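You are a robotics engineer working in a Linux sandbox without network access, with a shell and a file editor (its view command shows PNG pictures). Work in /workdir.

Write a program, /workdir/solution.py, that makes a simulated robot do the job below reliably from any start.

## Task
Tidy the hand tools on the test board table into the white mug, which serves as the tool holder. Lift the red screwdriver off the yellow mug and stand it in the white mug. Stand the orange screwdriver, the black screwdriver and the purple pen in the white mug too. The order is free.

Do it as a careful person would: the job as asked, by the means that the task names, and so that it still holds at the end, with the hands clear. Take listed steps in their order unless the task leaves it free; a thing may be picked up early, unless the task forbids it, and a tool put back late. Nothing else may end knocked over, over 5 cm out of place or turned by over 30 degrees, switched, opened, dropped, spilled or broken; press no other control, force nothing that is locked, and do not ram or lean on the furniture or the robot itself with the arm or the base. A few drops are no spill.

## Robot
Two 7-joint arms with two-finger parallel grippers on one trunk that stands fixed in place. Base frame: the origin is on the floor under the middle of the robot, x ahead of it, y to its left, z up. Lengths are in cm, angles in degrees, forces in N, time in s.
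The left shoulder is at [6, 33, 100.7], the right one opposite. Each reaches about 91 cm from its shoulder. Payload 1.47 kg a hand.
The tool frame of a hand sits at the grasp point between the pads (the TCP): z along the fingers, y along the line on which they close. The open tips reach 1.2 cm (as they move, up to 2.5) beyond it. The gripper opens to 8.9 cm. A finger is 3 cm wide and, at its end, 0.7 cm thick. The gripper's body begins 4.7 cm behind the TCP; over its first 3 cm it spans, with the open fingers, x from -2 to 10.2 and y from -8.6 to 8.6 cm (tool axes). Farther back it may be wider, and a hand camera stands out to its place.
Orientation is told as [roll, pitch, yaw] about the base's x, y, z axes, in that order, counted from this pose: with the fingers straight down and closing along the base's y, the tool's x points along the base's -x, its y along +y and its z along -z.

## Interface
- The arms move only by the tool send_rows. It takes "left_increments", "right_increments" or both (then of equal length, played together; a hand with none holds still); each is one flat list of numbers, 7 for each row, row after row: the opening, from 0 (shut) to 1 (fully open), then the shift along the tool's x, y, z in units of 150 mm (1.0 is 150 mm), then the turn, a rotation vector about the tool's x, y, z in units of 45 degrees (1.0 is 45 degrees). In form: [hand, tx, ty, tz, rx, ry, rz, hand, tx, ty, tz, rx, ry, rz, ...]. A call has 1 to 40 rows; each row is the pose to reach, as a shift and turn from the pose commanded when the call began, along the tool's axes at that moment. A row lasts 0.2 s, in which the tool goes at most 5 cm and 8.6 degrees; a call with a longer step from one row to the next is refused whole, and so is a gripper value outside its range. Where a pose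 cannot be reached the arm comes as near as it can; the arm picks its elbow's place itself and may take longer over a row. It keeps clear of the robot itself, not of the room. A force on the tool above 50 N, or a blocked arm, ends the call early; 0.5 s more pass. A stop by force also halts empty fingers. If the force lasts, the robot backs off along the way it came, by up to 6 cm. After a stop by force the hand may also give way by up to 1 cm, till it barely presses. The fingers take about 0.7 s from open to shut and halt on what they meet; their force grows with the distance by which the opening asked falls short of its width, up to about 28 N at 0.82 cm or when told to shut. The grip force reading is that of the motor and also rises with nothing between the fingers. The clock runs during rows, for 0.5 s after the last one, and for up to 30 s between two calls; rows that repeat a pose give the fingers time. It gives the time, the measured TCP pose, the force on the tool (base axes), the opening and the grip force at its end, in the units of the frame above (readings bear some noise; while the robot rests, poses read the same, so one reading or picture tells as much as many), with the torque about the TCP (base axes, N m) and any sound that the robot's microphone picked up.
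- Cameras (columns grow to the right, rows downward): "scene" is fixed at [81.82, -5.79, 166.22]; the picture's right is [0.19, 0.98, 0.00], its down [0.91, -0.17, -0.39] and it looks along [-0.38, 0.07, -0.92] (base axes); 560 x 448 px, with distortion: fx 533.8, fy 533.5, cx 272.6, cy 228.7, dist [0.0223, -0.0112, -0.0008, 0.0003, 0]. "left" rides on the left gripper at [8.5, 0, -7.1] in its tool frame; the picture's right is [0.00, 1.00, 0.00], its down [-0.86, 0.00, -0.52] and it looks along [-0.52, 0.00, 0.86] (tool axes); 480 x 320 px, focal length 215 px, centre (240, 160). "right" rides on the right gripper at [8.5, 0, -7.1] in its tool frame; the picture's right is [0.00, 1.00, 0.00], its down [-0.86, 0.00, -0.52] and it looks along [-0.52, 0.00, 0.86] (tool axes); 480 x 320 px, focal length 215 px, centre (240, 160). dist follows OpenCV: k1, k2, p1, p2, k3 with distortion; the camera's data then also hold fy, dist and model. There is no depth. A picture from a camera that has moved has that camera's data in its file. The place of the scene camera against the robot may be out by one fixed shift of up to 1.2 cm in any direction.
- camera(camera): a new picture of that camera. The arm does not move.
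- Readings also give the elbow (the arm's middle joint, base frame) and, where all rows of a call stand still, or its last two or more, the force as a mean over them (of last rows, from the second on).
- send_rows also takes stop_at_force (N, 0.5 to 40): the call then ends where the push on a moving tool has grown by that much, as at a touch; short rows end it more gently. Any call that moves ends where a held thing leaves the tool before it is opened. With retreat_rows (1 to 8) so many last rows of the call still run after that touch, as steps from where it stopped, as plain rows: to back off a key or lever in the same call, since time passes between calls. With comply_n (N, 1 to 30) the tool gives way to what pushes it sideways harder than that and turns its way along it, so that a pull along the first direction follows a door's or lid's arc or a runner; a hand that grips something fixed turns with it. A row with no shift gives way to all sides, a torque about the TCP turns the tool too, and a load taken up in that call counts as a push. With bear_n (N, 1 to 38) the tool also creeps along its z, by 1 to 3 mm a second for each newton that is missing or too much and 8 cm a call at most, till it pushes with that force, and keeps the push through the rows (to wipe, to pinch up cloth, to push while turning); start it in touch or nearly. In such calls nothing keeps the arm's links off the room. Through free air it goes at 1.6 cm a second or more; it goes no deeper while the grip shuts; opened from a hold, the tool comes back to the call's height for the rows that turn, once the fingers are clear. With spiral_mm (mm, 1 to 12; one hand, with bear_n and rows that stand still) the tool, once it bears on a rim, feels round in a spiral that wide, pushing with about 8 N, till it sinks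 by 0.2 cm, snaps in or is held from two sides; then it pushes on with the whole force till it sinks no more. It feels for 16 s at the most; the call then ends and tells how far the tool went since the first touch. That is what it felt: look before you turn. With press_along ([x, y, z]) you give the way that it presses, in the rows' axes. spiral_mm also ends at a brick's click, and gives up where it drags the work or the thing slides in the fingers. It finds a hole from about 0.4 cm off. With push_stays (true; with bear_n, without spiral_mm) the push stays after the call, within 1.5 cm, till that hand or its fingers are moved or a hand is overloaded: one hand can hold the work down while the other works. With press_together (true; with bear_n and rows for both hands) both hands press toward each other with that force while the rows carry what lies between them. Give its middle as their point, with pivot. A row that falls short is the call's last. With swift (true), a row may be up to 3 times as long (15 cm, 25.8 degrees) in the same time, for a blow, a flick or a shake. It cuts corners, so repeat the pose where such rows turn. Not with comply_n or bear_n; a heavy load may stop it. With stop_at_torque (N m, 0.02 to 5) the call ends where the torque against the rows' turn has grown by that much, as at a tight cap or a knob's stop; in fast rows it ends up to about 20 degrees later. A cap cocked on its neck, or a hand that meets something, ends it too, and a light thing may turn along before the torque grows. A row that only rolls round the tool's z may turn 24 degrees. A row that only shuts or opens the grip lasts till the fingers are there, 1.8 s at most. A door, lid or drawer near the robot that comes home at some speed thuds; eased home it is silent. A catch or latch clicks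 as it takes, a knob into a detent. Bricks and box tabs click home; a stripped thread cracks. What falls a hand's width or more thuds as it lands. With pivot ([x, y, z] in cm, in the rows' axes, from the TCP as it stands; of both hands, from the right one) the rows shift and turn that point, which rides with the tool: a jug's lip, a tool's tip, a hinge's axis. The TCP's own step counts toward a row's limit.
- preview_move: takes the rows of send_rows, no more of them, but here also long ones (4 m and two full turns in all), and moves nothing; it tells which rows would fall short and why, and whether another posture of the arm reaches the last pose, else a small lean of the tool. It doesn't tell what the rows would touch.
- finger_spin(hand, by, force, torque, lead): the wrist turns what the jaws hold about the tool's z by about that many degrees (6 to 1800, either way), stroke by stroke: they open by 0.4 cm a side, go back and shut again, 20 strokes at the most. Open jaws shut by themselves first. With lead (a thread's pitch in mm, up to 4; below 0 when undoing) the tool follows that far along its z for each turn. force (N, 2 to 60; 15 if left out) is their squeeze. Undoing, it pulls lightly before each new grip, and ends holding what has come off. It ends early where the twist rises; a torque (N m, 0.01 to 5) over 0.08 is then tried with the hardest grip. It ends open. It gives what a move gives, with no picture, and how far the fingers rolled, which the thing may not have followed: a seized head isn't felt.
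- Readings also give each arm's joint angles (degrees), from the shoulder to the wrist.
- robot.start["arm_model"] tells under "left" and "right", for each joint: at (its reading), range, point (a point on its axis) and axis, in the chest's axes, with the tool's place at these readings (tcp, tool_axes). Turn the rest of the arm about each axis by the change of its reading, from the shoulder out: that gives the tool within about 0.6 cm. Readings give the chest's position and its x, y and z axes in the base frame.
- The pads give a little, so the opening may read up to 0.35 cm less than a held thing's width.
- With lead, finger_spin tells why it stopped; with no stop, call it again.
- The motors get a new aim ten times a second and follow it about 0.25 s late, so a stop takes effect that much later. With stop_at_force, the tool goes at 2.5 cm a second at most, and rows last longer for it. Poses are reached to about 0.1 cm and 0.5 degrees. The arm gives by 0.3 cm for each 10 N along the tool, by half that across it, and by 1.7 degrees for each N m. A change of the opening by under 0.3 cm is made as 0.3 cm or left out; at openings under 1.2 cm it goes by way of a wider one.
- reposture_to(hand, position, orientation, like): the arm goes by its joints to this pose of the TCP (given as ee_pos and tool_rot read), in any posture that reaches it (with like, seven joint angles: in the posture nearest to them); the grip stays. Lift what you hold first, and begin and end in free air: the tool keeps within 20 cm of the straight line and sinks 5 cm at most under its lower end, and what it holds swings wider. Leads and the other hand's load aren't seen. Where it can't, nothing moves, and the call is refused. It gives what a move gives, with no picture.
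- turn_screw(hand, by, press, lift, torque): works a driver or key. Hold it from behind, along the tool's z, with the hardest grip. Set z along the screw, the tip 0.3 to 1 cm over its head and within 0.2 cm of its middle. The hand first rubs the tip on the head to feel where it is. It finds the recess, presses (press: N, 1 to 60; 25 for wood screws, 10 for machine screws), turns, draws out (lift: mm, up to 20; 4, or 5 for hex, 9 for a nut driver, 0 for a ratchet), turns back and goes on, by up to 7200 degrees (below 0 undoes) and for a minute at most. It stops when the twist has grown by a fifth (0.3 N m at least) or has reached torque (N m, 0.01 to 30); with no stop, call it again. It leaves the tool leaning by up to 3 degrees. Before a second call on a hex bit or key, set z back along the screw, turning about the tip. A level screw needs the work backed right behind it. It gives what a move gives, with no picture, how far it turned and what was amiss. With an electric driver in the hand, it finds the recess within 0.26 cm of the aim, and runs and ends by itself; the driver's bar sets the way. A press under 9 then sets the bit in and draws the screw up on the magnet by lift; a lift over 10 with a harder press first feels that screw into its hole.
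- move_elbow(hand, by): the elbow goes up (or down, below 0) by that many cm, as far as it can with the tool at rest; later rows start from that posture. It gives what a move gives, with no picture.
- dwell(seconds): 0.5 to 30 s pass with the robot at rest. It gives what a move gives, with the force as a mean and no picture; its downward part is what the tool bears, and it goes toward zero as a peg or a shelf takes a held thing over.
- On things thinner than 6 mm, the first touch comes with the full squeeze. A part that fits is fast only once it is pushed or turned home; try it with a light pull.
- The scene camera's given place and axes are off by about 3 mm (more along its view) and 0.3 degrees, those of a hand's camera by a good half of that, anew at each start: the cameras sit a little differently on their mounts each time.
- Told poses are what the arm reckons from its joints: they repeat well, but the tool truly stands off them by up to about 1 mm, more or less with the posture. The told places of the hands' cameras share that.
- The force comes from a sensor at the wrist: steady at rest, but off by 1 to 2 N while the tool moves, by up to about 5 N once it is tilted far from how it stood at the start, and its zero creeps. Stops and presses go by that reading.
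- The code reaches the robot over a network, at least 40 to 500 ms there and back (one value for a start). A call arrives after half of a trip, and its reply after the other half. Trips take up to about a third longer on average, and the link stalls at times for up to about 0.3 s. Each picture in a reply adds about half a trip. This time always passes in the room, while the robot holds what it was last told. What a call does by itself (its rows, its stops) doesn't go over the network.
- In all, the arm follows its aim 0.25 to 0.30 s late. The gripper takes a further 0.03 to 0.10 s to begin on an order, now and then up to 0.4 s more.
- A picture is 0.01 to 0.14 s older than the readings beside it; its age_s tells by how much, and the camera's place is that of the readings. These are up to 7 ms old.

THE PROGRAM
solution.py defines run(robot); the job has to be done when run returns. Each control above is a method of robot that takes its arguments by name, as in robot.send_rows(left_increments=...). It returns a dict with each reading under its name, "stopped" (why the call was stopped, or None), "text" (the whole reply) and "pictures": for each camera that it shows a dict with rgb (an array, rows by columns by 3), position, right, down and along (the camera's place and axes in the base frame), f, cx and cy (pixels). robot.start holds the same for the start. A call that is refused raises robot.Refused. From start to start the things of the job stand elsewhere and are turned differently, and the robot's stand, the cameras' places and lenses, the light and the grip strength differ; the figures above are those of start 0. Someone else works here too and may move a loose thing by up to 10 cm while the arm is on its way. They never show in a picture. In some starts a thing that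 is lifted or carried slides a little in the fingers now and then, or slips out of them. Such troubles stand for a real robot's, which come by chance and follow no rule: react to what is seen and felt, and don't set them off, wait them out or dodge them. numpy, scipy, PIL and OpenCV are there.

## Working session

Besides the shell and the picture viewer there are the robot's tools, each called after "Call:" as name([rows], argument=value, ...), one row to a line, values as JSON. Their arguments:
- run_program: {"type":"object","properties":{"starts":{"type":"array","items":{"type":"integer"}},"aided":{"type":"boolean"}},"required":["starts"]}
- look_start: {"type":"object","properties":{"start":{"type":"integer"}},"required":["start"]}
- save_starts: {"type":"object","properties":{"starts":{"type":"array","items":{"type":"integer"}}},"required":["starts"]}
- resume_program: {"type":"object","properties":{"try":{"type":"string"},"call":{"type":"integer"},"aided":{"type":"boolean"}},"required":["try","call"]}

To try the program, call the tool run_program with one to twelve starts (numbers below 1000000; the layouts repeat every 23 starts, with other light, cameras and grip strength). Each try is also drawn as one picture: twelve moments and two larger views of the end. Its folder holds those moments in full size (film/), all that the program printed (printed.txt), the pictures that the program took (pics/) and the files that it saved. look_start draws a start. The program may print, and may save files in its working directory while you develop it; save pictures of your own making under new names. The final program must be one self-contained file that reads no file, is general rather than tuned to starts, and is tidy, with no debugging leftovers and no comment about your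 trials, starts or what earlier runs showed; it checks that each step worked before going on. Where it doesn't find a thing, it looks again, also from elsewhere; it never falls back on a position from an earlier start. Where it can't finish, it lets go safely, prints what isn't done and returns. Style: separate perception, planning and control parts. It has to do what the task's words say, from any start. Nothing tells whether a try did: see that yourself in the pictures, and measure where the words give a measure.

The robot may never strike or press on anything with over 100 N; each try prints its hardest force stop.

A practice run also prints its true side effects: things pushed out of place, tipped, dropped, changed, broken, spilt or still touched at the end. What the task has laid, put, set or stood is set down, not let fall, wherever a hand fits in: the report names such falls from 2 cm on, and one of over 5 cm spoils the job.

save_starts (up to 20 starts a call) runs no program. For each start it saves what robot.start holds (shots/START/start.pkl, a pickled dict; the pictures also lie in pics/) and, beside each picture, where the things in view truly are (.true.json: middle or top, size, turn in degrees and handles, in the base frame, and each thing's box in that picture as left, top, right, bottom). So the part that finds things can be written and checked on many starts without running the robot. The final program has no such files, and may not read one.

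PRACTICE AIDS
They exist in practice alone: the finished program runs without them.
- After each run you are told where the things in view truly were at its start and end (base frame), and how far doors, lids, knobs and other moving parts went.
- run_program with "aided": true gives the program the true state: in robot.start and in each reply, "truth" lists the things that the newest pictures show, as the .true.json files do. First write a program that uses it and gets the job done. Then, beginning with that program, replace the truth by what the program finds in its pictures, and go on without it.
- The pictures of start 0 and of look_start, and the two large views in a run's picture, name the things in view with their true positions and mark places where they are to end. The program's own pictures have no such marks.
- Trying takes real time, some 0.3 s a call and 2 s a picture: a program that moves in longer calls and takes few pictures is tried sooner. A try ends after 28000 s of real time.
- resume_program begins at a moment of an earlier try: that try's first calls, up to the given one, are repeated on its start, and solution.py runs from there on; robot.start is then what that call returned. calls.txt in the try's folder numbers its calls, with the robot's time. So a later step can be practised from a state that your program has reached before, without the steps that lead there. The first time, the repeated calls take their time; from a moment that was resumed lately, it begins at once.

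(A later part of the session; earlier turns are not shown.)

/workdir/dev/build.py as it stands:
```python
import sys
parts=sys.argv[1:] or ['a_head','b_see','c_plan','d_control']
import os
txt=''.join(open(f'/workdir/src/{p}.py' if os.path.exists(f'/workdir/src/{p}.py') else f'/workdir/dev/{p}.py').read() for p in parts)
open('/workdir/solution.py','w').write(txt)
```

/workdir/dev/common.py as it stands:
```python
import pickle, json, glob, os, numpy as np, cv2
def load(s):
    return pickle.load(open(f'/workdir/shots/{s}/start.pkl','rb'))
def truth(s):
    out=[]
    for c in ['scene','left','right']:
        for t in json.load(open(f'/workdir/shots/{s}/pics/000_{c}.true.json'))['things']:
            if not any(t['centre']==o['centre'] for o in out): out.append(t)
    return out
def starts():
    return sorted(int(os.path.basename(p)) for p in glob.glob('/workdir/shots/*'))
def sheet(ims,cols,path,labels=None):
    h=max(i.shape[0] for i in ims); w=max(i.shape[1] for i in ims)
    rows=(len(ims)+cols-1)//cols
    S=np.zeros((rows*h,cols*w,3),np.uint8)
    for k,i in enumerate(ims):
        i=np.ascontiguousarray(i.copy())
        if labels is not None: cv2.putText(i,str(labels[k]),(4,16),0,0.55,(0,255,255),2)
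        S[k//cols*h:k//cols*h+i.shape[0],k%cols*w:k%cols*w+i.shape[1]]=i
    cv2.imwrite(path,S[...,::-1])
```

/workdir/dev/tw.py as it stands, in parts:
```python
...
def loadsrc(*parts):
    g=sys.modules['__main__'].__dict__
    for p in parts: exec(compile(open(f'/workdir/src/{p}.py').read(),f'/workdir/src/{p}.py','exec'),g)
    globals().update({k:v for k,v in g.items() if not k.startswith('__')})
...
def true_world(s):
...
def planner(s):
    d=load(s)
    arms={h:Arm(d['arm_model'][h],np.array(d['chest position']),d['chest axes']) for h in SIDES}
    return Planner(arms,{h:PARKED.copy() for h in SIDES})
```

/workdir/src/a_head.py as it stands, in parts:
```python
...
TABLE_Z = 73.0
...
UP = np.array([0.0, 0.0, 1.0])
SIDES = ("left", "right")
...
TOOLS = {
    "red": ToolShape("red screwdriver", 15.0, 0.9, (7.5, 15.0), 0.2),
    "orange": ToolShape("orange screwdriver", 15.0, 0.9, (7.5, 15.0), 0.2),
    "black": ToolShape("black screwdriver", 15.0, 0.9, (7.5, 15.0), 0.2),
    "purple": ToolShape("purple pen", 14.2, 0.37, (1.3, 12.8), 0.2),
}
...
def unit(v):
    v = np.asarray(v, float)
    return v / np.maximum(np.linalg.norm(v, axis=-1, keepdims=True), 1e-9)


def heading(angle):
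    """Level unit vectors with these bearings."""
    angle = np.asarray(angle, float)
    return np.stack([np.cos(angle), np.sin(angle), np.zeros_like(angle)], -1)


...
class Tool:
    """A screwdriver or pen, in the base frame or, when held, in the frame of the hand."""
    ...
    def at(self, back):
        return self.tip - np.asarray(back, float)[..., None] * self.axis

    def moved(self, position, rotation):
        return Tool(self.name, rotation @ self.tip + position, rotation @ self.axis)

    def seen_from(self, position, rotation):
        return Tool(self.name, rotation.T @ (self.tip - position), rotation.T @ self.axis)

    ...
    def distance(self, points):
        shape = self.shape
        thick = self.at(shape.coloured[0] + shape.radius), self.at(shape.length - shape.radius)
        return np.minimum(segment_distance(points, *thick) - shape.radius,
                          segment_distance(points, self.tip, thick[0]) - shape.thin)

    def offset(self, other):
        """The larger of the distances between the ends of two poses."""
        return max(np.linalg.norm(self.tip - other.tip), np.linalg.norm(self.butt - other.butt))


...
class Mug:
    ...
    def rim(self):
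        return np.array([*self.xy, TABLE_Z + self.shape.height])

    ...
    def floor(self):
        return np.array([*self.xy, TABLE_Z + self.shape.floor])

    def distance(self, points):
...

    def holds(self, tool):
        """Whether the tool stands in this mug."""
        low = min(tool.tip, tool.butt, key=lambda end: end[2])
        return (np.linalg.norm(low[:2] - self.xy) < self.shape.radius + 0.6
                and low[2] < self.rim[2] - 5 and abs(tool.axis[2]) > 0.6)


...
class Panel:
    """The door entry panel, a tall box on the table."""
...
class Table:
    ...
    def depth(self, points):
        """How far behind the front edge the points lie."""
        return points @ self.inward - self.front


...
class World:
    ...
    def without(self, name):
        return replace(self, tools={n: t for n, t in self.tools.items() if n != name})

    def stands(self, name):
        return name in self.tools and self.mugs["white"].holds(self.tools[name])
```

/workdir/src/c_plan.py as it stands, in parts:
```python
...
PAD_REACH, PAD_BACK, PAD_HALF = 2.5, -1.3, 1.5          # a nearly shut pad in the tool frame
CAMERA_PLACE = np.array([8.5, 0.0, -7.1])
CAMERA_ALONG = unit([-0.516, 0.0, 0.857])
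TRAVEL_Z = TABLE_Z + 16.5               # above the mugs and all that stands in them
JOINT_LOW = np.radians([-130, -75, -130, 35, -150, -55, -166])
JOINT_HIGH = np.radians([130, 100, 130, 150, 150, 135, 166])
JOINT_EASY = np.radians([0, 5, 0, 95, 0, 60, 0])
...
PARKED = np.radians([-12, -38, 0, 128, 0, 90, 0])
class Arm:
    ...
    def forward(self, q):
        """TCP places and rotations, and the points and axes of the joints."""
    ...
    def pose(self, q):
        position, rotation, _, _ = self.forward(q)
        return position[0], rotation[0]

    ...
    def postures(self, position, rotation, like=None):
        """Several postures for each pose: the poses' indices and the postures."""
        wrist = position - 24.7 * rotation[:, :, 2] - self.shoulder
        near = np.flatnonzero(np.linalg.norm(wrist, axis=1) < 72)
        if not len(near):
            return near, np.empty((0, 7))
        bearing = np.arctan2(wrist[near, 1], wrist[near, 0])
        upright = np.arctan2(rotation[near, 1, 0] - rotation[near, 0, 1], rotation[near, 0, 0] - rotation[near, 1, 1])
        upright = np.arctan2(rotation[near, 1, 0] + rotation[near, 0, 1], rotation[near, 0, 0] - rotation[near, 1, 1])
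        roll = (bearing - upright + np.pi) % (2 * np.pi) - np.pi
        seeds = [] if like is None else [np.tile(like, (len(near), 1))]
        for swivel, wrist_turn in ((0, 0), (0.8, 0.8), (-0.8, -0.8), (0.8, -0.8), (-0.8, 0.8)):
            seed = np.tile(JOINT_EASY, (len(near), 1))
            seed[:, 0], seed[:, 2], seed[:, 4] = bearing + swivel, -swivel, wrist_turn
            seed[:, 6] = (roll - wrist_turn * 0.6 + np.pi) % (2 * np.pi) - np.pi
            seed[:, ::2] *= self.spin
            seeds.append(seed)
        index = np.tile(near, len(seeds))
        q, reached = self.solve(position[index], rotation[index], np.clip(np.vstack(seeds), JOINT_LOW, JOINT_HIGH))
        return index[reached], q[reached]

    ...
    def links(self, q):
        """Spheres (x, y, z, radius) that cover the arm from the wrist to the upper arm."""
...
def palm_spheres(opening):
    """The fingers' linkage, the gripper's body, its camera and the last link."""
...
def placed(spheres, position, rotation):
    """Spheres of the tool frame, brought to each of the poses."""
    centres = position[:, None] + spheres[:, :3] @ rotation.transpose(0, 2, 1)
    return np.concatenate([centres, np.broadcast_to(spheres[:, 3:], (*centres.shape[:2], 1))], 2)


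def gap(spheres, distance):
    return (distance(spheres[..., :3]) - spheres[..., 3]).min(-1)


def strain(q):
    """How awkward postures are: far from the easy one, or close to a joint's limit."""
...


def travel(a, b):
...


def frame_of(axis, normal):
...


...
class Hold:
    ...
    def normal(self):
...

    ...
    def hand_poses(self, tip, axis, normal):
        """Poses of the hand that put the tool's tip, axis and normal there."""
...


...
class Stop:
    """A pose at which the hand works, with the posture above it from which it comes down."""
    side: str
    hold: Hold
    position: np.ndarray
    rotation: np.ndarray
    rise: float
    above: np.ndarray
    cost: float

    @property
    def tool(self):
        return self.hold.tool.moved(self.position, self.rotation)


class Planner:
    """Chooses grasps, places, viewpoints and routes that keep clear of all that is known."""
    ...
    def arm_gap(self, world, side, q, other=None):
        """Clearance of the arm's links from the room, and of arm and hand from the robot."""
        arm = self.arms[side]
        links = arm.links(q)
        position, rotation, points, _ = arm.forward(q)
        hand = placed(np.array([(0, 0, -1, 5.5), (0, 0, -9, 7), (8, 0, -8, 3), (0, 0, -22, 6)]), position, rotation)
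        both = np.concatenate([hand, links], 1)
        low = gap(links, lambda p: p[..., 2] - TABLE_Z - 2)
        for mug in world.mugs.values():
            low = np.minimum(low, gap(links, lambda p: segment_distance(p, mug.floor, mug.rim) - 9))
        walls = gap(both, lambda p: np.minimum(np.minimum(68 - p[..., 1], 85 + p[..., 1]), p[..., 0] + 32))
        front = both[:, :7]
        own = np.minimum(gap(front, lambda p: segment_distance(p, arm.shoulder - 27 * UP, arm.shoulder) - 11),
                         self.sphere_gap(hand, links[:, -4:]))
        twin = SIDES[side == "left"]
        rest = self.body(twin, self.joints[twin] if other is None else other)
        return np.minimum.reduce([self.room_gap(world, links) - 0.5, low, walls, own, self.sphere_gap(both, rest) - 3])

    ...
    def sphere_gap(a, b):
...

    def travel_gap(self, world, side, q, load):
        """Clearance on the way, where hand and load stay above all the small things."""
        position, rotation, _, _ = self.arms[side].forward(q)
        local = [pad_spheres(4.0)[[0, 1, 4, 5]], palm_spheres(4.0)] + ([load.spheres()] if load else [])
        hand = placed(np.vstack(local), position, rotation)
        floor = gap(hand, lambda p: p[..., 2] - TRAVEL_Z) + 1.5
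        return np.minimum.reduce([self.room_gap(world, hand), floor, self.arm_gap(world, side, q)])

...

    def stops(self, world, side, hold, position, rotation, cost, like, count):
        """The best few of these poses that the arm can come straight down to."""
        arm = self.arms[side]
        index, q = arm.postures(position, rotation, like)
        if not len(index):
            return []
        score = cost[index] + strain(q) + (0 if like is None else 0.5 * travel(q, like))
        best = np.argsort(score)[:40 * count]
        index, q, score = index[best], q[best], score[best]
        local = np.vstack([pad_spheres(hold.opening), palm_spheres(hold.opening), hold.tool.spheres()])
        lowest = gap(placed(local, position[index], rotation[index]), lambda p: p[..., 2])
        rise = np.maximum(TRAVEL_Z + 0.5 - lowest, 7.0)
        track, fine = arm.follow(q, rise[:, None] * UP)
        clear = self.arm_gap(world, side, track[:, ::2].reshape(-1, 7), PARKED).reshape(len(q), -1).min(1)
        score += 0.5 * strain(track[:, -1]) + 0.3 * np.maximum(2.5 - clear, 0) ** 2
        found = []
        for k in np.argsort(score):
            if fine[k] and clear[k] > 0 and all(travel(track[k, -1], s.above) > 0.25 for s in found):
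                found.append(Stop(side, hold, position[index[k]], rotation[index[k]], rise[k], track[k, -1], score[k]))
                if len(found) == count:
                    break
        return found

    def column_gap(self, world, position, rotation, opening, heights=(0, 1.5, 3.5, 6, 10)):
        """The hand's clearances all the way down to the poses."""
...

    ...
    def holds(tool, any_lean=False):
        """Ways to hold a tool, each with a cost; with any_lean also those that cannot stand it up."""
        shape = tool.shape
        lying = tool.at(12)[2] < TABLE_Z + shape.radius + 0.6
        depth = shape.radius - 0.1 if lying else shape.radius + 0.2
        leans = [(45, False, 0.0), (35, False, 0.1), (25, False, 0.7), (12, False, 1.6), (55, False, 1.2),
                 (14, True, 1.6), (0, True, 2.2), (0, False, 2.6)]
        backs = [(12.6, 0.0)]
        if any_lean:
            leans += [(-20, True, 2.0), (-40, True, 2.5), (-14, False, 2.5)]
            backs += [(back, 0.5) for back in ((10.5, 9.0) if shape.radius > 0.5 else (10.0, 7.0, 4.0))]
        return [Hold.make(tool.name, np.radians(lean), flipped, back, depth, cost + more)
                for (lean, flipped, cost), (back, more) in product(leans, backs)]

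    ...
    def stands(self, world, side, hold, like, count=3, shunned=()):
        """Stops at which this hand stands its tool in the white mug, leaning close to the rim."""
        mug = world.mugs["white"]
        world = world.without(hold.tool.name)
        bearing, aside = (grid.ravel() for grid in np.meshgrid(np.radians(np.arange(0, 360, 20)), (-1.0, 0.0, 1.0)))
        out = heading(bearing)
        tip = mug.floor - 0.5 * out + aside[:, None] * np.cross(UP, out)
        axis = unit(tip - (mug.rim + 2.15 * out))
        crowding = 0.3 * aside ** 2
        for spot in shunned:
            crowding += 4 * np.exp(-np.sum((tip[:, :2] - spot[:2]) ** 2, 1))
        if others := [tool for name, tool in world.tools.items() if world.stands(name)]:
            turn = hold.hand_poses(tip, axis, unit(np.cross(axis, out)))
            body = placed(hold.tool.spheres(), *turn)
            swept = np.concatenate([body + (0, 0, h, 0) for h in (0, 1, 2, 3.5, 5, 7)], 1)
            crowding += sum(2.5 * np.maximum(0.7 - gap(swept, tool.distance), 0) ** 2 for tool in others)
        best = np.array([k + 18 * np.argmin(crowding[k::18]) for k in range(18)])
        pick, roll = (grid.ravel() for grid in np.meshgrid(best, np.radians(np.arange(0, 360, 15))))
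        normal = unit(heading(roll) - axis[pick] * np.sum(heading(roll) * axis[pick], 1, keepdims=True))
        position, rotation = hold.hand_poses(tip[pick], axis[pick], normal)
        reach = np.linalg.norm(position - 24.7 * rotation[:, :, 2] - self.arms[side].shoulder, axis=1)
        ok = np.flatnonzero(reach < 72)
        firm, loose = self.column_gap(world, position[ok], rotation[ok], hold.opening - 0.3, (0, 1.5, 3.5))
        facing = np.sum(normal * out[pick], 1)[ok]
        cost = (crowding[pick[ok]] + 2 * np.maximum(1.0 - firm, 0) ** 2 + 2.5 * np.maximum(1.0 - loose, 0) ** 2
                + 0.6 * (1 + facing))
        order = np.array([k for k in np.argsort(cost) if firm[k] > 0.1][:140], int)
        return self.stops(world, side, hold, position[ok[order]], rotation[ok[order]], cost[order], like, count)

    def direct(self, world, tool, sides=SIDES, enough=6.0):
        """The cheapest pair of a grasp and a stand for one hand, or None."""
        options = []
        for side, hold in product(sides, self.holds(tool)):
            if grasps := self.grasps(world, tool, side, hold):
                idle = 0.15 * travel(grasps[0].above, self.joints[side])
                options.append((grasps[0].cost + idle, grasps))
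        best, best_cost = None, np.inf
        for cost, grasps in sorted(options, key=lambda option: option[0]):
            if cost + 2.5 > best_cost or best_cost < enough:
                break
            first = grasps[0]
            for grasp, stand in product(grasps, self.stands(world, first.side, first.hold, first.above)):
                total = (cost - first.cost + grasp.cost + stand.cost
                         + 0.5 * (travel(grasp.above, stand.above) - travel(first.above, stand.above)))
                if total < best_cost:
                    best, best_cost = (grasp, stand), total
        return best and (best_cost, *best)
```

```bash
cd /workdir; python3 - <<'E'
s=open('src/c_plan.py').read()
s=s.replace("""        upright = np.arctan2(rotation[near, 1, 0] - rotation[near, 0, 1], rotation[near, 0, 0] - rotation[near, 1, 1])
""","")
s=s.replace("JOINT_HIGH = np.radians([130, 100, 130, 150, 150, 135, 166])","JOINT_HIGH = np.radians([130, 100, 130, 165, 150, 135, 166])")
s=s.replace("JOINT_LOW = np.radians([-130, -75,","JOINT_LOW = np.radians([-130, -60,")
s=s.replace("""arm.shoulder - 27 * UP, arm.shoulder) - 11),
                         self.sphere_gap(hand, links[:, -4:]))""","""arm.shoulder - 27 * UP, arm.shoulder) - 9.5),
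                         self.sphere_gap(hand, links[:, -4:]))""")
s=s.replace("""    above: np.ndarray
    cost: float
""","""    above: np.ndarray
    cost: float
    index: int                          # which of the poses on offer it is
""")
s=s.replace("""cost, like, count):
        \"\"\"The best few of these poses that the arm can come straight down to.\"\"\"""","""cost, like, count, apart=0.25):
        \"\"\"The best few of these poses that the arm can come straight down to, in postures that far apart.\"\"\"""")
s=s.replace("best = np.argsort(score)[:40 * count]","best = np.argsort(score)[:100 + 4 * count]")
s=s.replace("""all(travel(track[k, -1], s.above) > 0.25 for s in found):
                found.append(Stop(side, hold, position[index[k]], rotation[index[k]], rise[k], track[k, -1], score[k]))""",
"""all(travel(track[k, -1], s.above) >= apart for s in found):
                i = index[k]
                found.append(Stop(side, hold, position[i], rotation[i], rise[k], track[k, -1], score[k], i))""")
s=s.replace("backs = [(12.6, 0.0)]","backs = [(shape.length - 1.2 - 0.9 * shape.radius, 0.0)]")
s=s.replace("""        bearing, aside = (grid.ravel() for grid in np.meshgrid(np.radians(np.arange(0, 360, 20)), (-1.0, 0.0, 1.0)))
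        out = heading(bearing)
        tip = mug.floor - 0.5 * out + aside[:, None] * np.cross(UP, out)
        axis = unit(tip - (mug.rim + 2.15 * out))
        crowding = 0.3 * aside ** 2
""","""        slant, behind, aside, bearing = np.array(list(product(
            (2.3, 0.9), (0.5, 1.4), (-1.0, 0.0, 1.0), np.radians(np.arange(0, 360, 20))))).T
        out = heading(bearing)
        tip = mug.floor - behind[:, None] * out + aside[:, None] * np.cross(UP, out)
        axis = unit(tip - (mug.rim + slant[:, None] * out))
        crowding = 0.3 * aside ** 2 + 0.3 * (behind - 0.5) + 0.5 * (2.3 - slant)
""")
s=s.replace("""        best = np.array([k + 18 * np.argmin(crowding[k::18]) for k in range(18)])
""","""        best = np.arange(len(tip)).reshape(2, 6, 18)
        best = np.take_along_axis(best, crowding[best].argmin(1)[:, None], 1).ravel()
""")
s=s.replace("""        facing = np.sum(normal * out[pick], 1)[ok]
""","""        over_clutter = gap(placed(palm_spheres(hold.opening), position[ok], rotation[ok]), lambda p: p[..., 2])
        firm = np.minimum(firm, over_clutter - TABLE_Z - CLUTTER_HEIGHT)
        facing = np.sum(normal * out[pick], 1)[ok]
""")
s=s.replace("TRAVEL_Z = ","CLUTTER_HEIGHT = 3.6                    # of the small parts that lie about\nTRAVEL_Z = ")
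s=s.replace("def direct(self, world, tool, sides=SIDES, enough=6.0):\n        \"\"\"The cheapest pair of a grasp and a stand for one hand, or None.\"\"\"","def direct(self, world, tool):\n        \"\"\"The cost, grasp and stand of the cheapest way into the mug with one hand, or None.\"\"\"")
s=s.replace("product(sides, self.holds(tool))","product(SIDES, self.holds(tool))").replace("if cost + 2.5 > best_cost or best_cost < enough:","if cost + 1.5 > best_cost:")
s=s.replace("idle = 0.15 * travel(grasps[0].above, self.joints[side])","idle = 0.15 * travel(grasps[0].above, self.joints[side])")
s+='''
    def spots(self, world, name, bare):
        """Tips and axes of the tool lying on free parts of the table."""
        shape = TOOLS[name]
        x, y, yaw = np.array(list(product(range(28, 84, 4), range(-62, 44, 4), np.radians(range(0, 360, 30))))).T
        axis = heading(yaw)
        tip = np.c_[x, y, np.full(len(x), TABLE_Z + shape.radius)] + shape.length / 2 * axis
        line = tip[:, None] - np.linspace(0, shape.length + 1, 9)[:, None] * axis[:, None]
        room = np.minimum(bare(line), world.table.depth(line) - 2)
        for thing in [world.panel, *world.mugs.values(), *world.without(name).tools.values()]:
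            room = np.minimum(room, thing.distance(line))
        room = np.minimum(room[:, :5].min(1) + 1.2, room[:, 5:].min(1))
        free = room > 2.8
        return tip[free], axis[free], 0.25 * np.maximum(5.5 - room[free], 0) ** 2

    def lying_stops(self, world, side, hold, tip, axis, cost, like, count):
        """Stops for this hold at the poses of a tool that lies flat."""
        position, rotation = hold.hand_poses(tip, axis, UP)
        position[:, 2] += np.maximum(TABLE_Z + 0.1 - self.fingertips(position, rotation), 0)
        firm, loose = self.column_gap(world.without(hold.tool.name), position, rotation, hold.opening, (0, 5))
        clear = np.minimum(firm, loose)
        ok = np.flatnonzero((clear > 0.5) & np.isfinite(cost))
        cost = cost + 0.5 * np.maximum(2.5 - clear, 0) ** 2
        stops = self.stops(world, side, hold, position[ok], rotation[ok], cost[ok], like, count, apart=0)
        return [replace(stop, index=ok[stop.index]) for stop in stops]

    @staticmethod
    def fingertips(position, rotation):
        """Height of the lowest corner of the pads."""
        return position[..., 2] + PAD_REACH * rotation[..., 2, 2] - PAD_HALF * np.abs(rotation[..., 2, 0])

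    def good_spots(self, world, name, bare):
        """Free spots, each with the cost of getting the tool from there into the mug."""
        tip, axis, cramped = self.spots(world, name, bare)
        onward = np.full(len(tip), np.inf)
        if len(tip):
            for side, hold in product(SIDES, self.holds(Tool(name, tip[0], axis[0]))[:3]):
                for stand in self.stands(world, side, hold, None, 1):
                    cost = cramped + hold.cost + stand.cost
                    for stop in self.lying_stops(world, side, hold, tip, axis, cost, stand.above, 100):
                        onward[stop.index] = min(onward[stop.index], stop.cost)
        good = np.isfinite(onward)
        return tip[good], axis[good], onward[good]

    def lay_down(self, world, side, hold, like, spots):
        """The best stop at which to lay a held tool down for a better grasp, or None."""
        tip, axis, onward = spots
        way = np.linalg.norm(tip - self.arms[side].pose(like)[0], axis=1)
        stops = self.lying_stops(world, side, hold, tip, axis, onward + 0.02 * way, like, 1) if len(tip) else []
        return stops[0] if stops else None

    def relay(self, world, tool, bare):
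        """The cost, grasp and lay-down of the cheapest way into the mug by a second grasp, or None."""
        spots = self.good_spots(world, tool.name, bare)
        grasps = [grasp for side, hold in product(SIDES, self.holds(tool, any_lean=True))
                  for grasp in self.grasps(world, tool, side, hold, count=1)]
        plans = []
        for grasp in sorted(grasps, key=lambda stop: stop.cost)[:6]:
            if rest := self.lay_down(world, grasp.side, grasp.hold, grasp.above, spots):
                plans.append((grasp.cost + rest.cost, grasp, rest))
        return min(plans, key=lambda plan: plan[0], default=None)

    # ---- viewpoints and routes

    def viewpoint(self, world, target, distance, sides=SIDES, seen_from=()):
        """A hand and a posture whose camera looks steeply at the target, from a new direction."""
        slopes = [(0, 0)] + list(product((0.25, 0.5, 0.75), np.radians(range(0, 360, 45))))
        slope, bearing, roll = np.array([(*s, r) for s in slopes for r in np.radians(range(0, 360, 30))]).T
        sight = -np.cos(slope)[:, None] * UP - np.sin(slope)[:, None] * heading(bearing)
        across = unit(np.cross(sight, heading(roll)))
        rotation = frame_of(sight, across) @ frame_of(unit([-0.42, 0, 0.91]), np.array([0.0, 1, 0])).T
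        eye = target - distance * sight
        position = eye - rotation @ CAMERA_PLACE
        cost = 4 * slope ** 2
        for earlier in seen_from:
            cost += 8 * np.exp(-(np.linalg.norm(unit(earlier - target) + sight, axis=1) / 0.35) ** 2)
        if world.panel is not None:
            ray = target + np.linspace(0.1, 1, 10)[:, None, None] * (eye - target)
            cost += np.maximum(7 - world.panel.distance(ray).min(0), 0)
        views = []
        for side in sides:
            index, q = self.arms[side].postures(position, rotation, self.joints[side])
            score = cost[index] + strain(q) + 0.5 * travel(q, self.joints[side])
            score += 0.5 * travel(self.joints[SIDES[side == "left"]], PARKED)
            best = np.argsort(score)[:150]
            if len(best):
                clear = self.travel_gap(world, side, q[best], None, PARKED)
                views += [(score[k], side, q[k]) for k in best[clear > 2][:1]]
        return min(views, key=lambda view: view[0])[1:] if views else None

    def route(self, world, side, goal, load=None):
        """Postures from the present one to the goal, joined by clear straight lines, or None."""
        start, arm = self.joints[side], self.arms[side]
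        need = min(1.5, *(self.travel_gap(world, side, np.array([start, goal]), load) - 0.4))

        def clear(path):
            for a, b in zip(path, path[1:]):
                q = np.linspace(a, b, 3 + int(travel(a, b) / 0.03))
                for part in (q[2::6], q):
                    if self.travel_gap(world, side, part, load).min() < need:
                        return False
            return True

        def cost(paths):
            total = travel(paths[:, 1:], paths[:, :-1]).sum(1)
            if load:
                q = np.linspace(paths[:, :-1], paths[:, 1:], 5).transpose(1, 0, 2, 3)
                position, rotation, _, _ = arm.forward(q.reshape(-1, 7))
                middle = (position + rotation @ load.at(9.0)).reshape(len(paths), -1, 3)
                total += 0.15 * np.maximum(9 - world.table.depth(middle), 0).mean(1) + 0.06 * middle[..., 2].max(1)
            return total

        for spread in (0.12, 0.3, 0.6, 1.0):
            count = 120
            share = np.sort(self.random.uniform(0.1, 0.9, (count, 2, 1)), 1)
            via = start + share * (goal - start) + spread * self.random.normal(0, 0.6, (count, 1, 7))
            via += spread * self.random.normal(0, 0.3, via.shape)
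            via[:, :, 1] -= spread * self.random.uniform(0, 1, (count, 1))
            via[::2, 1] = via[::2, 0]
            via[0] = (start + goal) / 2
            via = np.clip(via, JOINT_LOW, JOINT_HIGH)
            via = via[self.travel_gap(world, side, via.reshape(-1, 7), load).reshape(count, 2).min(1) >= need]
            paths = np.concatenate([np.tile(start, (len(via), 1, 1)), via, np.tile(goal, (len(via), 1, 1))], 1)
            for path in paths[np.argsort(cost(paths))] if len(via) else []:
                if clear(path):
                    detour = travel(path[1:], path[:-1]).sum() - travel(start, goal)
                    return [goal] if detour < 1e-6 else [*np.unique(path[1:2], axis=0), path[2], goal]
        return None
'''
s=s.replace("""return [goal] if detour < 1e-6 else [*np.unique(path[1:2], axis=0), path[2], goal]""","""return [goal] if detour < 1e-6 else [b for a, b in zip(path, path[1:]) if travel(a, b) > 0]""")
s=s.replace("def travel_gap(self, world, side, q, load):","def travel_gap(self, world, side, q, load, other=None):").replace("floor, self.arm_gap(world, side, q)])","floor, self.arm_gap(world, side, q, other)])")
open('src/c_plan.py','w').write(s)
s=open('src/a_head.py').read()
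s=s.replace('''    def holds(self, tool):''','''    def leaning(self, tool):
        """Where a tool comes to rest that is let go with its tip on the mug's floor."""
        top = tool.at((self.rim[2] - tool.tip[2]) / -tool.axis[2])
        way = unit((top - tool.tip) * (1, 1, 0))
        room, off = self.shape.radius - self.shape.wall - tool.shape.radius, (top - self.rim) @ way
        aside = np.sum((top - self.rim) ** 2) - off ** 2
        return Tool(tool.name, tool.tip, unit(tool.tip - top - (np.sqrt(max(room ** 2 - aside, 0)) - off) * way))

    def holds(self, tool):''')
open('src/a_head.py','w').write(s)
E
cat > dev/t_plan.py <<'E'
from tw import *
loadsrc('a_head','c_plan')
np.set_printoptions(precision=1,suppress=True,linewidth=170)
D=lambda q:np.degrees(q).round().astype(int)
def beta(g): a=g.hold.tool.axis; return np.degrees(np.arctan2(a[2],a[0]))
for s in [int(a) for a in sys.argv[1:]] or [s for s in starts() if s<23]:
    w=true_world(s); P=planner(s)
    for n in TOOLS:
        t=time.time(); r=P.direct(w,w.tools[n])
        if not r or r[1].cost>4:
            rr=P.relay(w,w.tools[n],lambda p:np.full(p.shape[:-1],9.))
            if rr: 
                print(s,n,'  relay',r and round(r[0],1),rr[1].side,f'{rr[0]:.1f} g{rr[1].cost:.1f} b{beta(rr[1]):.0f}',D(rr[1].above),rr[2].tool.tip,rr[2].tool.axis,round(time.time()-t,1))
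                if not r or rr[0]<r[0]: w.tools[n]=rr[2].tool; r=P.direct(w,w.tools[n])
        t=time.time()-t
        if not r: print(s,n,'NONE',round(t,1)); continue
        c,g,p=r; P.joints[SIDES[g.side=='left']]=PARKED
        t1=time.time(); r1=P.route(w,g.side,g.above); P.joints[g.side]=g.above; r2=P.route(w,g.side,p.above,g.hold.tool); t1=time.time()-t1
        print(s,n,g.side,f'{c:.1f} g{g.cost:.1f} p{p.cost:.1f} b{beta(g):.0f} tilt {np.degrees(np.arccos(-p.rotation[2,2])):.0f} t{t:.1f} route',r1 and len(r1),r2 and len(r2),round(t1,1))
        w.tools[n]=w.mugs['white'].leaning(p.tool); P.joints[g.side]=p.above
    v=P.viewpoint(w,w.mugs['white'].rim,25); print('   view',v and (v[0],D(v[1])))
E
cd dev; OMP_NUM_THREADS=1 python3 t_plan.py 0 2 9 11 12 13 14 15 16 19 21 22
```

```text
0 red left 2.9 g0.9 p1.7 b45 tilt 31 t0.4 route 3 3 0.2
0 orange left 3.5 g1.1 p2.2 b35 tilt 39 t0.4 route 1 2 0.0
0 black right 4.7 g1.1 p3.4 b25 tilt 51 t0.8 route 1 1 0.0
0 purple right 5.8 g1.3 p4.2 b45 tilt 45 t0.5 route 1 2 0.0
   view ('right', array([ 26,  35,   8,  81, -27,  32,  53]))
2 red   relay 5.9 right 6.8 g3.3 b-14 [ 12 -16   0 137   4  78  11] [ 48.2 -64.5  74.2] [-0.5 -0.9 -0. ] 1.9
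2 red right 5.9 g4.1 p1.7 b0 tilt 75 t1.9 route 1 2 0.1
2 orange   relay 9.3 right 7.0 g3.2 b-14 [ -5 -23   0 144  -1  73  -4] [ 63.8 -35.5  73.9] [ 0.5  0.9 -0. ] 2.3
2 orange right 2.5 g0.9 p1.5 b35 tilt 39 t2.5 route 1 2 0.0
2 black   relay 9.3 right 7.6 g2.5 b25 [ 46   5 -54 118  -6  82 158] [ 48.2 -64.5  73.9] [-0.5 -0.9 -0. ] 1.9
2 black right 3.5 g0.7 p2.6 b35 tilt 46 t2.2 route 1 3 0.1
2 purple right 8.3 g3.6 p4.5 b35 tilt 41 t0.7 route 1 1 0.0
   view ('right', array([  4,  -6, -15, 124,  26,  56, -85]))
9 red left 2.5 g1.1 p1.2 b35 tilt 40 t0.2 route 3 2 0.1
9 orange left 4.2 g1.6 p2.4 b25 tilt 54 t0.2 route 1 3 0.1
9 black   relay 13.1 left 8.3 g2.6 b12 [  22   20    2   97   11   68 -118] [74.5  9.8 73.9] [0.9 0.5 0. ] 1.4
9 black left 3.5 g1.1 p2.3 b45 tilt 29 t2.0 route 1 2 0.0
9 purple   relay None right 9.4 g2.5 b-160 [ 16  44  16  67  -6  51 -16] [56.5 12.1 73.4] [-0.5  0.9 -0. ] 1.5
9 purple right 5.3 g1.0 p4.0 b35 tilt 43 t2.3 route 1 3 0.0
   view ('right', array([ 32,  45,   3,  56,  10,  57, -30]))
11 red   relay 6.9 right 7.1 g3.5 b-14 [ 15 -26   0 146   5  79  13] [ 63.8 -35.5  74.2] [ 0.5  0.9 -0. ] 2.0
11 red right 6.9 g5.1 p1.7 b0 tilt 75 t2.0 route 1 2 0.0
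11 orange   relay None right 8.0 g4.0 b-14 [ -5 -34   0 152  -1  76  -5] [ 59.8 -39.5  73.9] [ 0.5  0.9 -0. ] 1.8
11 orange right 2.5 g1.0 p1.4 b35 tilt 40 t1.9 route 1 3 0.1
11 black   relay None right 8.4 g3.8 b180 [-13  -9   0 134   0  55 -24] [ 48.  -42.5  73.9] [0. 1. 0.] 1.7
11 black right 3.6 g1.0 p2.4 b45 tilt 31 t2.2 route 1 2 0.0
11 purple right 5.9 g1.1 p4.5 b35 tilt 42 t0.6 route 1 2 0.0
   view ('right', array([  8,   2,   9, 112, -25,  75, 115]))
12 red   relay 6.2 right 7.3 g3.3 b-14 [ -1 -17   0 139   0  78  -1] [ 66.5 -58.2  74.2] [ 0.9  0.5 -0. ] 1.6
12 red right 6.2 g4.2 p1.9 b0 tilt 75 t1.6 route 1 2 0.0
12 orange right 5.5 g2.2 p3.1 b166 tilt 57 t0.3 route 2 3 0.1
12 black   relay 8.1 right 7.5 g3.0 b-14 [-29 -16   1 139  -7  70 -25] [ 66.5 -58.2  73.9] [ 0.9  0.5 -0. ] 2.1
12 black right 2.6 g1.0 p1.4 b35 tilt 39 t2.2 route 1 3 0.1
12 purple right 6.6 g1.9 p4.5 b45 tilt 31 t0.7 route 1 2 0.0
   view ('right', array([-21,  10,  -7, 101,  17,  69, -63]))
13 red left 2.3 g1.0 p1.2 b35 tilt 40 t0.2 route 3 2 0.2
13 orange left 3.1 g1.1 p1.8 b35 tilt 39 t0.3 route 2 2 0.0
13 black left 4.5 g1.5 p2.8 b45 tilt 32 t0.8 route 1 3 0.1
13 purple right 16.5 g2.9 p13.3 b180 tilt 77 t0.1 route 1 2 0.0
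   view ('right', array([ 24,  41,   8,  70,  27,  43, -45]))
14 red left 2.3 g1.0 p1.2 b35 tilt 40 t0.2 route 3 2 0.2
14 orange left 3.2 g1.2 p1.8 b35 tilt 39 t0.3 route 1 2 0.0
14 black left 4.1 g1.3 p2.6 b45 tilt 37 t0.6 route 1 3 0.1
14 purple right 11.0 g0.8 p9.9 b45 tilt 46 t0.4 route 1 2 0.0
   view ('right', array([ 32,  50,  19,  57, -14,  41,  21]))
15 red left 3.8 g1.2 p2.4 b25 tilt 50 t0.4 route 1 1 0.0
15 orange right 4.2 g0.7 p3.2 b35 tilt 49 t0.3 route 1 2 0.0
15 black right 6.0 g1.2 p4.5 b35 tilt 48 t0.7 route 1 1 0.0
15 purple right 7.0 g1.9 p5.0 b166 tilt 62 t0.3 route 1 2 0.0
   view ('right', array([ 17,  44,   8,  67,  24,  39, -55]))
16 red   relay 6.9 right 7.1 g3.6 b-14 [ 14 -26   0 146   5  79  12] [ 59.8 -35.5  74.2] [ 0.5  0.9 -0. ] 1.9
16 red right 6.9 g5.2 p1.6 b0 tilt 75 t1.9 route 1 2 0.0
16 orange   relay 8.1 right 7.3 g3.4 b-14 [-34 -25   1 146  -7  71 -28] [ 48.2 -68.5  73.9] [-0.5 -0.9 -0. ] 2.1
16 orange right 2.2 g0.7 p1.3 b35 tilt 39 t2.3 route 2 2 0.0
16 black   relay None right 10.7 g5.8 b-14 [ -3 -34   0 152  -2  76  -6] [ 36.2 -68.5  73.9] [-0.5 -0.9 -0. ] 2.0
16 black right 3.1 g0.9 p2.1 b45 tilt 28 t2.2 route 1 3 0.1
16 purple   relay 15.1 right 9.4 g3.3 b-14 [-20  -7   0 130   0  72   0] [ 36.4 -68.1  73.4] [-0.5 -0.9 -0. ] 2.3
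16 purple right 4.6 g0.9 p3.6 b45 tilt 32 t2.9 route 1 3 0.0
   view ('right', array([  0,  -8,   9, 122, -11,  66,  73]))
19 red right 4.7 g2.8 p1.7 b12 tilt 63 t0.2 route 1 2 0.0
19 orange right 6.2 g3.3 p2.7 b12 tilt 65 t0.3 route 1 2 0.0
19 black right 4.2 g1.6 p2.3 b45 tilt 26 t0.3 route 1 2 0.0
19 purple   relay 10.2 right 9.5 g2.7 b12 [-18 -11  -1 139   6  41 -22] [ 52.  -69.1  73.4] [-0. -1.  0.] 2.9
19 purple right 5.5 g1.0 p4.2 b45 tilt 33 t3.6 route 1 3 0.1
   view ('right', array([  6,  16,  -1,  93, -12,  70,  68]))
21 red   relay 6.8 right 7.2 g3.5 b-14 [ 17 -25   0 145   5  79  14] [ 59.8 -43.5  74.2] [ 0.5  0.9 -0. ] 1.9
21 red right 6.8 g5.0 p1.7 b0 tilt 75 t1.9 route 1 2 0.0
21 orange   relay None right 8.1 g4.1 b-14 [ -3 -34   0 152  -1  76  -3] [ 59.8 -43.5  73.9] [ 0.5  0.9 -0. ] 1.8
21 orange right 2.4 g1.0 p1.3 b35 tilt 39 t2.0 route 1 2 0.0
21 black   relay None right 8.9 g3.9 b-14 [-14 -26   0 146  -3  73 -12] [ 63.8 -43.5  73.9] [ 0.5  0.9 -0. ] 1.8
21 black right 3.5 g1.0 p2.4 b45 tilt 31 t2.2 route 1 2 0.1
21 purple   relay 15.5 right 9.3 g3.5 b-14 [-22 -18   1 140  -5  71 -19] [ 59.5 -47.9  73.4] [ 0.5  0.9 -0. ] 2.2
21 purple right 4.5 g1.1 p3.3 b45 tilt 34 t3.0 route 1 3 0.1
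   view ('right', array([ -2,  -3, -14, 115,  12,  69, -80]))
22 red right 5.3 g3.5 p1.7 b12 tilt 63 t0.2 route 1 3 0.1
22 orange right 3.4 g1.4 p1.8 b45 tilt 26 t0.3 route 1 2 0.0
22 black right 5.5 g1.4 p3.8 b45 tilt 54 t0.6 route 1 2 0.0
22 purple right 5.8 g0.9 p4.8 b45 tilt 33 t0.6 route 1 3 0.1
   view ('right', array([ -2,  23,   2,  84,  21,  75, -64]))
```

```bash
cd /workdir; cat > src/d_hands.py <<'E'


# =====================================================================================
# Control
# =====================================================================================

FINGERS_DOWN = np.diag([-1.0, 1.0, -1.0])               # the pose from which orientations count
ROW_SHIFT, ROW_TURN = 15.0, np.radians(45)              # the units of a row
TOUCH = 3.0                                             # force in N that counts as a touch


class Hands:
    """The robot's controls, and its latest readings."""

    def __init__(self, robot):
        self.robot = robot
        self.readings, self.joints = {}, {}
        self.note(robot.start)
        self.asked = {side: self.width(side) for side in SIDES}

    def note(self, reply):
        self.readings.update(reply)
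        for side in SIDES:
            self.joints[side] = np.radians(self.readings[f"{side}_joint angles"])
        return reply

    def pose(self, side):
        angles = self.readings[f"{side}_tool_rot"]
        return (np.array(self.readings[f"{side}_ee_pos"], float),
                Rotation.from_euler("xyz", angles, degrees=True).as_matrix() @ FINGERS_DOWN)

    def width(self, side):
        return self.readings[f"{side}_grip_width"]

    def rows(self, side, shifts, turns, **options):
        opening = np.full(len(shifts), np.clip(self.asked[side] / FULL_OPENING, 0, 1))
        flat = np.c_[opening, shifts / ROW_SHIFT, turns / ROW_TURN].ravel().tolist()
        return self.note(self.robot.send_rows(**{f"{side}_increments": flat}, **options))

    def jaws(self, side, width):
        self.asked[side] = width
        self.rows(side, np.zeros((3, 3)), np.zeros((3, 3)))

    def line(self, side, position, rotation=None, step=2.0, guard=None):
        """Moves the tool straight to a pose, by step cm a row.  False if something stopped it."""
        here, facing = self.pose(side)
        shift = facing.T @ (position - here)
        turn = np.zeros(3) if rotation is None else Rotation.from_matrix(facing.T @ rotation).as_rotvec()
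        count = np.clip(np.ceil(max(np.linalg.norm(shift) / step, np.linalg.norm(turn) / 0.07)), 1, 40)
        share = np.arange(1, count + 1)[:, None] / count
        options = {} if guard is None else {"stop_at_force": guard}
        return not self.rows(side, share * shift, share * turn, **options)["stopped"]

    def shift(self, side, by, **options):
        return self.line(side, self.pose(side)[0] + by, **options)

    def swing(self, side, q, position, rotation):
        """Moves by the joints to a posture that has this pose.  False if it did not get there."""
        angles = Rotation.from_matrix(rotation @ FINGERS_DOWN).as_euler("xyz", degrees=True)
        try:
            reply = self.note(self.robot.reposture_to(
                hand=side, position=position.tolist(), orientation=angles.tolist(), like=np.degrees(q).tolist()))
        except self.robot.Refused:
            return False
        return not reply["stopped"]

    def picture(self, camera):
        return self.robot.camera(camera=camera)["pictures"][camera]
E
cat > dev/spy.py <<'E'


import pickle as _pk, time as _tm
class Spy:
    """dev only: records calls, pictures and truth"""
    def __init__(s,robot):
        s.r=robot; s.start=robot.start; s.Refused=robot.Refused; s.state=dict(robot.start); s.log=[]; s.tag=''; s.n=0
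        s.truth=robot.start.get('truth')
        s.log.append(dict(tag='start',n=0,pictures=robot.start['pictures'],state={k:v for k,v in s.state.items() if k not in('pictures','text','truth')},truth=s.truth))
    def __getattr__(s,name):
        f=getattr(s.r,name)
        def call(**k):
            try: r=f(**k)
            except s.r.Refused as x:
                print('   !REFUSED',name,x); raise
            s.n+=1
            s.state.update(r)
            if r.get('truth') is not None: s.truth=r['truth']
            if name=='reposture_to':
                dev=np.array(k['like'])-r[k['hand']+'_joint angles']
                if np.abs(dev).max()>8 and (abs(k['like'][1])>12 or np.abs(dev[[1,3,4,5,6]]).max()>8): print('   !DEV',k['hand'],np.round(k['like']),dev.round())
            if r.get('stopped') and 'as much as was asked' not in r['stopped']: print('   !STOP',s.n,name,r['stopped'][:200])
            for key in r:
                if 'sound' in key or 'heard' in key or 'microphone' in key: print('   !SOUND',s.n,key,r[key])
            if r.get('pictures'):
                s.log.append(dict(tag=s.tag,n=s.n,pictures=r['pictures'],state={k:v for k,v in s.state.items() if k not in('pictures','text','truth','arm_model')},truth=r.get('truth')))
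            return r
        return call
    def save(s): _pk.dump(s.log,open('log.pkl','wb'))
E
cat > dev/x_aided.py <<'E'

def run(robot):
    robot=Spy(robot)
    np.set_printoptions(precision=2,suppress=True,linewidth=170)
    try: job(robot)
    finally: robot.save()
def tool_from(t,name):
    a=heading(np.radians(t['yaw'])); tl=np.radians(t['tilt'])
    ax=a*np.cos(tl)-UP*np.sin(tl)
    return Tool(name,np.array(t['centre'])+ax*TOOLS[name].length/2,ax)
def job(robot):
    H=Hands(robot); st=robot.start
    P=Planner({h:Arm(st['arm_model'][h],np.array(st['chest position']),st['chest axes']) for h in SIDES},H.joints)
    w=World(); low=[]
    for t in st['truth']:
        if t['name']=='mug':
            a=np.radians(t['yaw']); n='white' if t['size'][2]>10 else 'yellow'
            w.mugs[n]=Mug(n,np.array(t['centre'][:2])-1.95*heading(a)[:2],a)
        if t['name']=='door entry panel': w.panel=Panel(np.array(t['centre'][:2]),np.radians(t['yaw']))
        if t['name']=='pen': w.tools['purple']=tool_from(t,'purple')
        if t['name']=='terminal screwdriver':
            if t['centre'][2]>80: w.tools['red']=tool_from(t,'red')
            else: low.append(t)
    for t,n in zip(low,('orange','black')): w.tools[n]=tool_from(t,n)
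    inw=heading(w.mugs['yellow'].handle-np.pi/2)
    w.table=Table(inw,w.mugs['yellow'].floor@inw-(18 if w.mugs['yellow'].xy[0]>56 and abs(inw[1])<.1 else 8.8))
    def pic(c,tag,held=None):
        robot.tag=tag; H.picture(c)
        T=robot.truth or []
        rods=[t for t in T if t['name'] in('pen','terminal screwdriver')]
        names=list(w.tools)
        if rods:
            C=np.array([[np.linalg.norm((held if held is not None and held.name==n else w.tools[n]).at(7.3)-t['centre'])+100*((t['name']=='pen')!=(n=='purple')) for n in names] for t in rods])
            for i,j in zip(*optimize.linear_sum_assignment(C)):
                n=names[j]; new=tool_from(rods[i],n)
                if (held is None or held.name!=n) and new.offset(w.tools[n])>0.7: print('   moved',tag,n,w.tools[n].tip,w.tools[n].axis,'->',new.tip,new.axis)
                w.tools[n]=new
        for t in T:
            if t['name']=='mug':
                a=np.radians(t['yaw']); n='white' if t['size'][2]>10 else 'yellow'
                m=Mug(n,np.array(t['centre'][:2])-1.95*heading(a)[:2],a)
                if np.linalg.norm(m.xy-w.mugs[n].xy)>0.3: print('   MUG moved',tag,n,w.mugs[n].xy,m.xy,t['yaw'],t['tilt'])
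                w.mugs[n]=m
            if t['name']=='door entry panel' and np.linalg.norm(w.panel.xy-t['centre'][:2])>0.5: print('   PANEL moved',t); w.panel=Panel(np.array(t['centre'][:2]),np.radians(t['yaw']))
    def go(side,q,load=None,park=True):
        tw=SIDES[side=='left']
        if park and travel(H.joints[tw],PARKED)>0.3: go(tw,PARKED,None,False)
        path=P.route(w,side,q,load)
        if path is None: print('NO ROUTE'); return False
        for b in path:
            a=H.joints[side]; n=int(np.ceil(np.abs((b-a)*[1,1,1,1,.8,.8,.6]).max()/0.6))
            for qq in np.linspace(a,b,n+1)[1:]:
                H.swing(side,qq,*P.arms[side].pose(qq))
                if load and H.width(side)<0.25: return False
        return True
    def inhand(side,hold,tag):
        exp=hold.tool.moved(*H.pose(side)); pic(side,tag,exp)
        t=w.tools[exp.name].seen_from(*H.pose(side))
        print('   hand',tag,'w',H.width(side),H.readings[side+'_grip_force'],'dgrip',t.at(13)-hold.tool.at(13),'dtip',t.tip-hold.tool.tip,'t',H.readings['time'])
    def fetch(n):
        r=P.direct(w,w.tools[n]); rel=False
        if not r or r[0]>7:
            rr=P.relay(w,w.tools[n],lambda p:(p-w.mugs['yellow'].floor)@np.cross(UP,inw)+28)
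            if rr and (not r or rr[0]+1<r[0]): r=rr; rel=True
        if not r: print('no plan',n); return
        c,g,p=r; side=g.side; hold=g.hold; a=hold.tool.axis
        print(n,side,'relay' if rel else '',round(c,1),'beta',np.degrees(np.arctan2(a[2],a[0])).round())
        old=w.tools[n]
        H.jaws(side,hold.opening)
        if not go(side,g.above): return
        pic(side,'hover '+n)
        if w.tools[n].offset(old)>0.5: return
        H.line(side,g.position+5*UP,g.rotation); pic(side,'near '+n)
        if w.tools[n].offset(old)>0.5: H.shift(side,(g.rise-5)*UP); return
        H.line(side,g.position+1.0*UP,g.rotation,step=0.5,guard=TOUCH)
        lying=P.fingertips(g.position,g.rotation)<TABLE_Z+0.3
        free=H.line(side,g.position-(0.5 if lying else 0)*UP,g.rotation,step=0.15,guard=TOUCH)
        z=P.fingertips(*H.pose(side))
        if not free: H.shift(side,0.08*UP)
        H.jaws(side,0); print('   touch',not free,round(z,2),round(P.fingertips(*H.pose(side)),2))
        inhand(side,hold,'closed '+n)
        H.shift(side,g.rise*UP,step=1.5)
        inhand(side,hold,'lifted '+n)
        if H.width(side)<0.25: print('   LOST'); pic('scene','lost'); return
        if not go(side,p.above,hold.tool): print('   LOST on way'); pic('scene','lost'); pic(side,'lost'); return
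        inhand(side,hold,'above '+n); pic('scene','above '+n,hold.tool.moved(*H.pose(side)))
        if not rel:
            p2=P.stands(w,side,hold,H.joints[side],1)
            if p2 and np.linalg.norm(p2[0].position-p.position)>3: p=p2[0]; go(side,p.above,hold.tool); print('   replanned')
        free=H.line(side,p.position+6*UP,p.rotation,step=0.5,guard=TOUCH)
        inhand(side,hold,'mid '+n)
        free=free and H.line(side,p.position+1.0*UP,p.rotation,step=0.4,guard=TOUCH)
        free=free and H.line(side,p.position-1.2*UP,p.rotation,step=0.15,guard=TOUCH)
        print('   set',not free,(H.pose(side)[0]-p.position),H.readings[side+'_ft_force'],'tip',p.tool.tip-w.mugs['white'].floor,p.tool.axis)
        inhand(side,hold,'down '+n)
        H.jaws(side,hold.opening-0.3)
        H.shift(side,4*UP,step=0.6); H.shift(side,(p.rise-4)*UP)
        w.tools[n]=p.tool if rel else w.mugs['white'].leaning(p.tool)
        pic(side,'left '+n)
        if not rel:
            v=P.viewpoint(w,w.mugs['white'].rim,25,(side,))
            if v: H.jaws(side,8.9); go(*v); pic(side,'mug '+n)
    for side in SIDES:
        if gap(placed(palm_spheres(8.9),*[x[None] for x in H.pose(side)]),lambda p:p[...,2])[0]<115: H.line(side,np.array([*H.pose(side)[0][:2],113]))
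    for side in SIDES: go(side,PARKED,None,False)
    pic('scene','parked'); pic('left','parked'); pic('right','parked')
    v=P.viewpoint(w,w.mugs['white'].rim,25); go(*v); pic(v[0],'mug')
    for n in TOOLS:
        for k in range(4):
            if w.stands(n) or w.tools[n].tip[2]<60: break
            fetch(n)
    for side in SIDES: go(side,PARKED,None,False)
    pic('scene','end')
    print('END',{n:w.stands(n) for n in TOOLS})
    for n,t in w.tools.items(): print('  ',n,t.tip-w.mugs['white'].floor,t.butt-w.mugs['white'].floor)
E
python3 dev/build.py a_head c_plan d_hands spy x_aided
```

```text
(no output)
```

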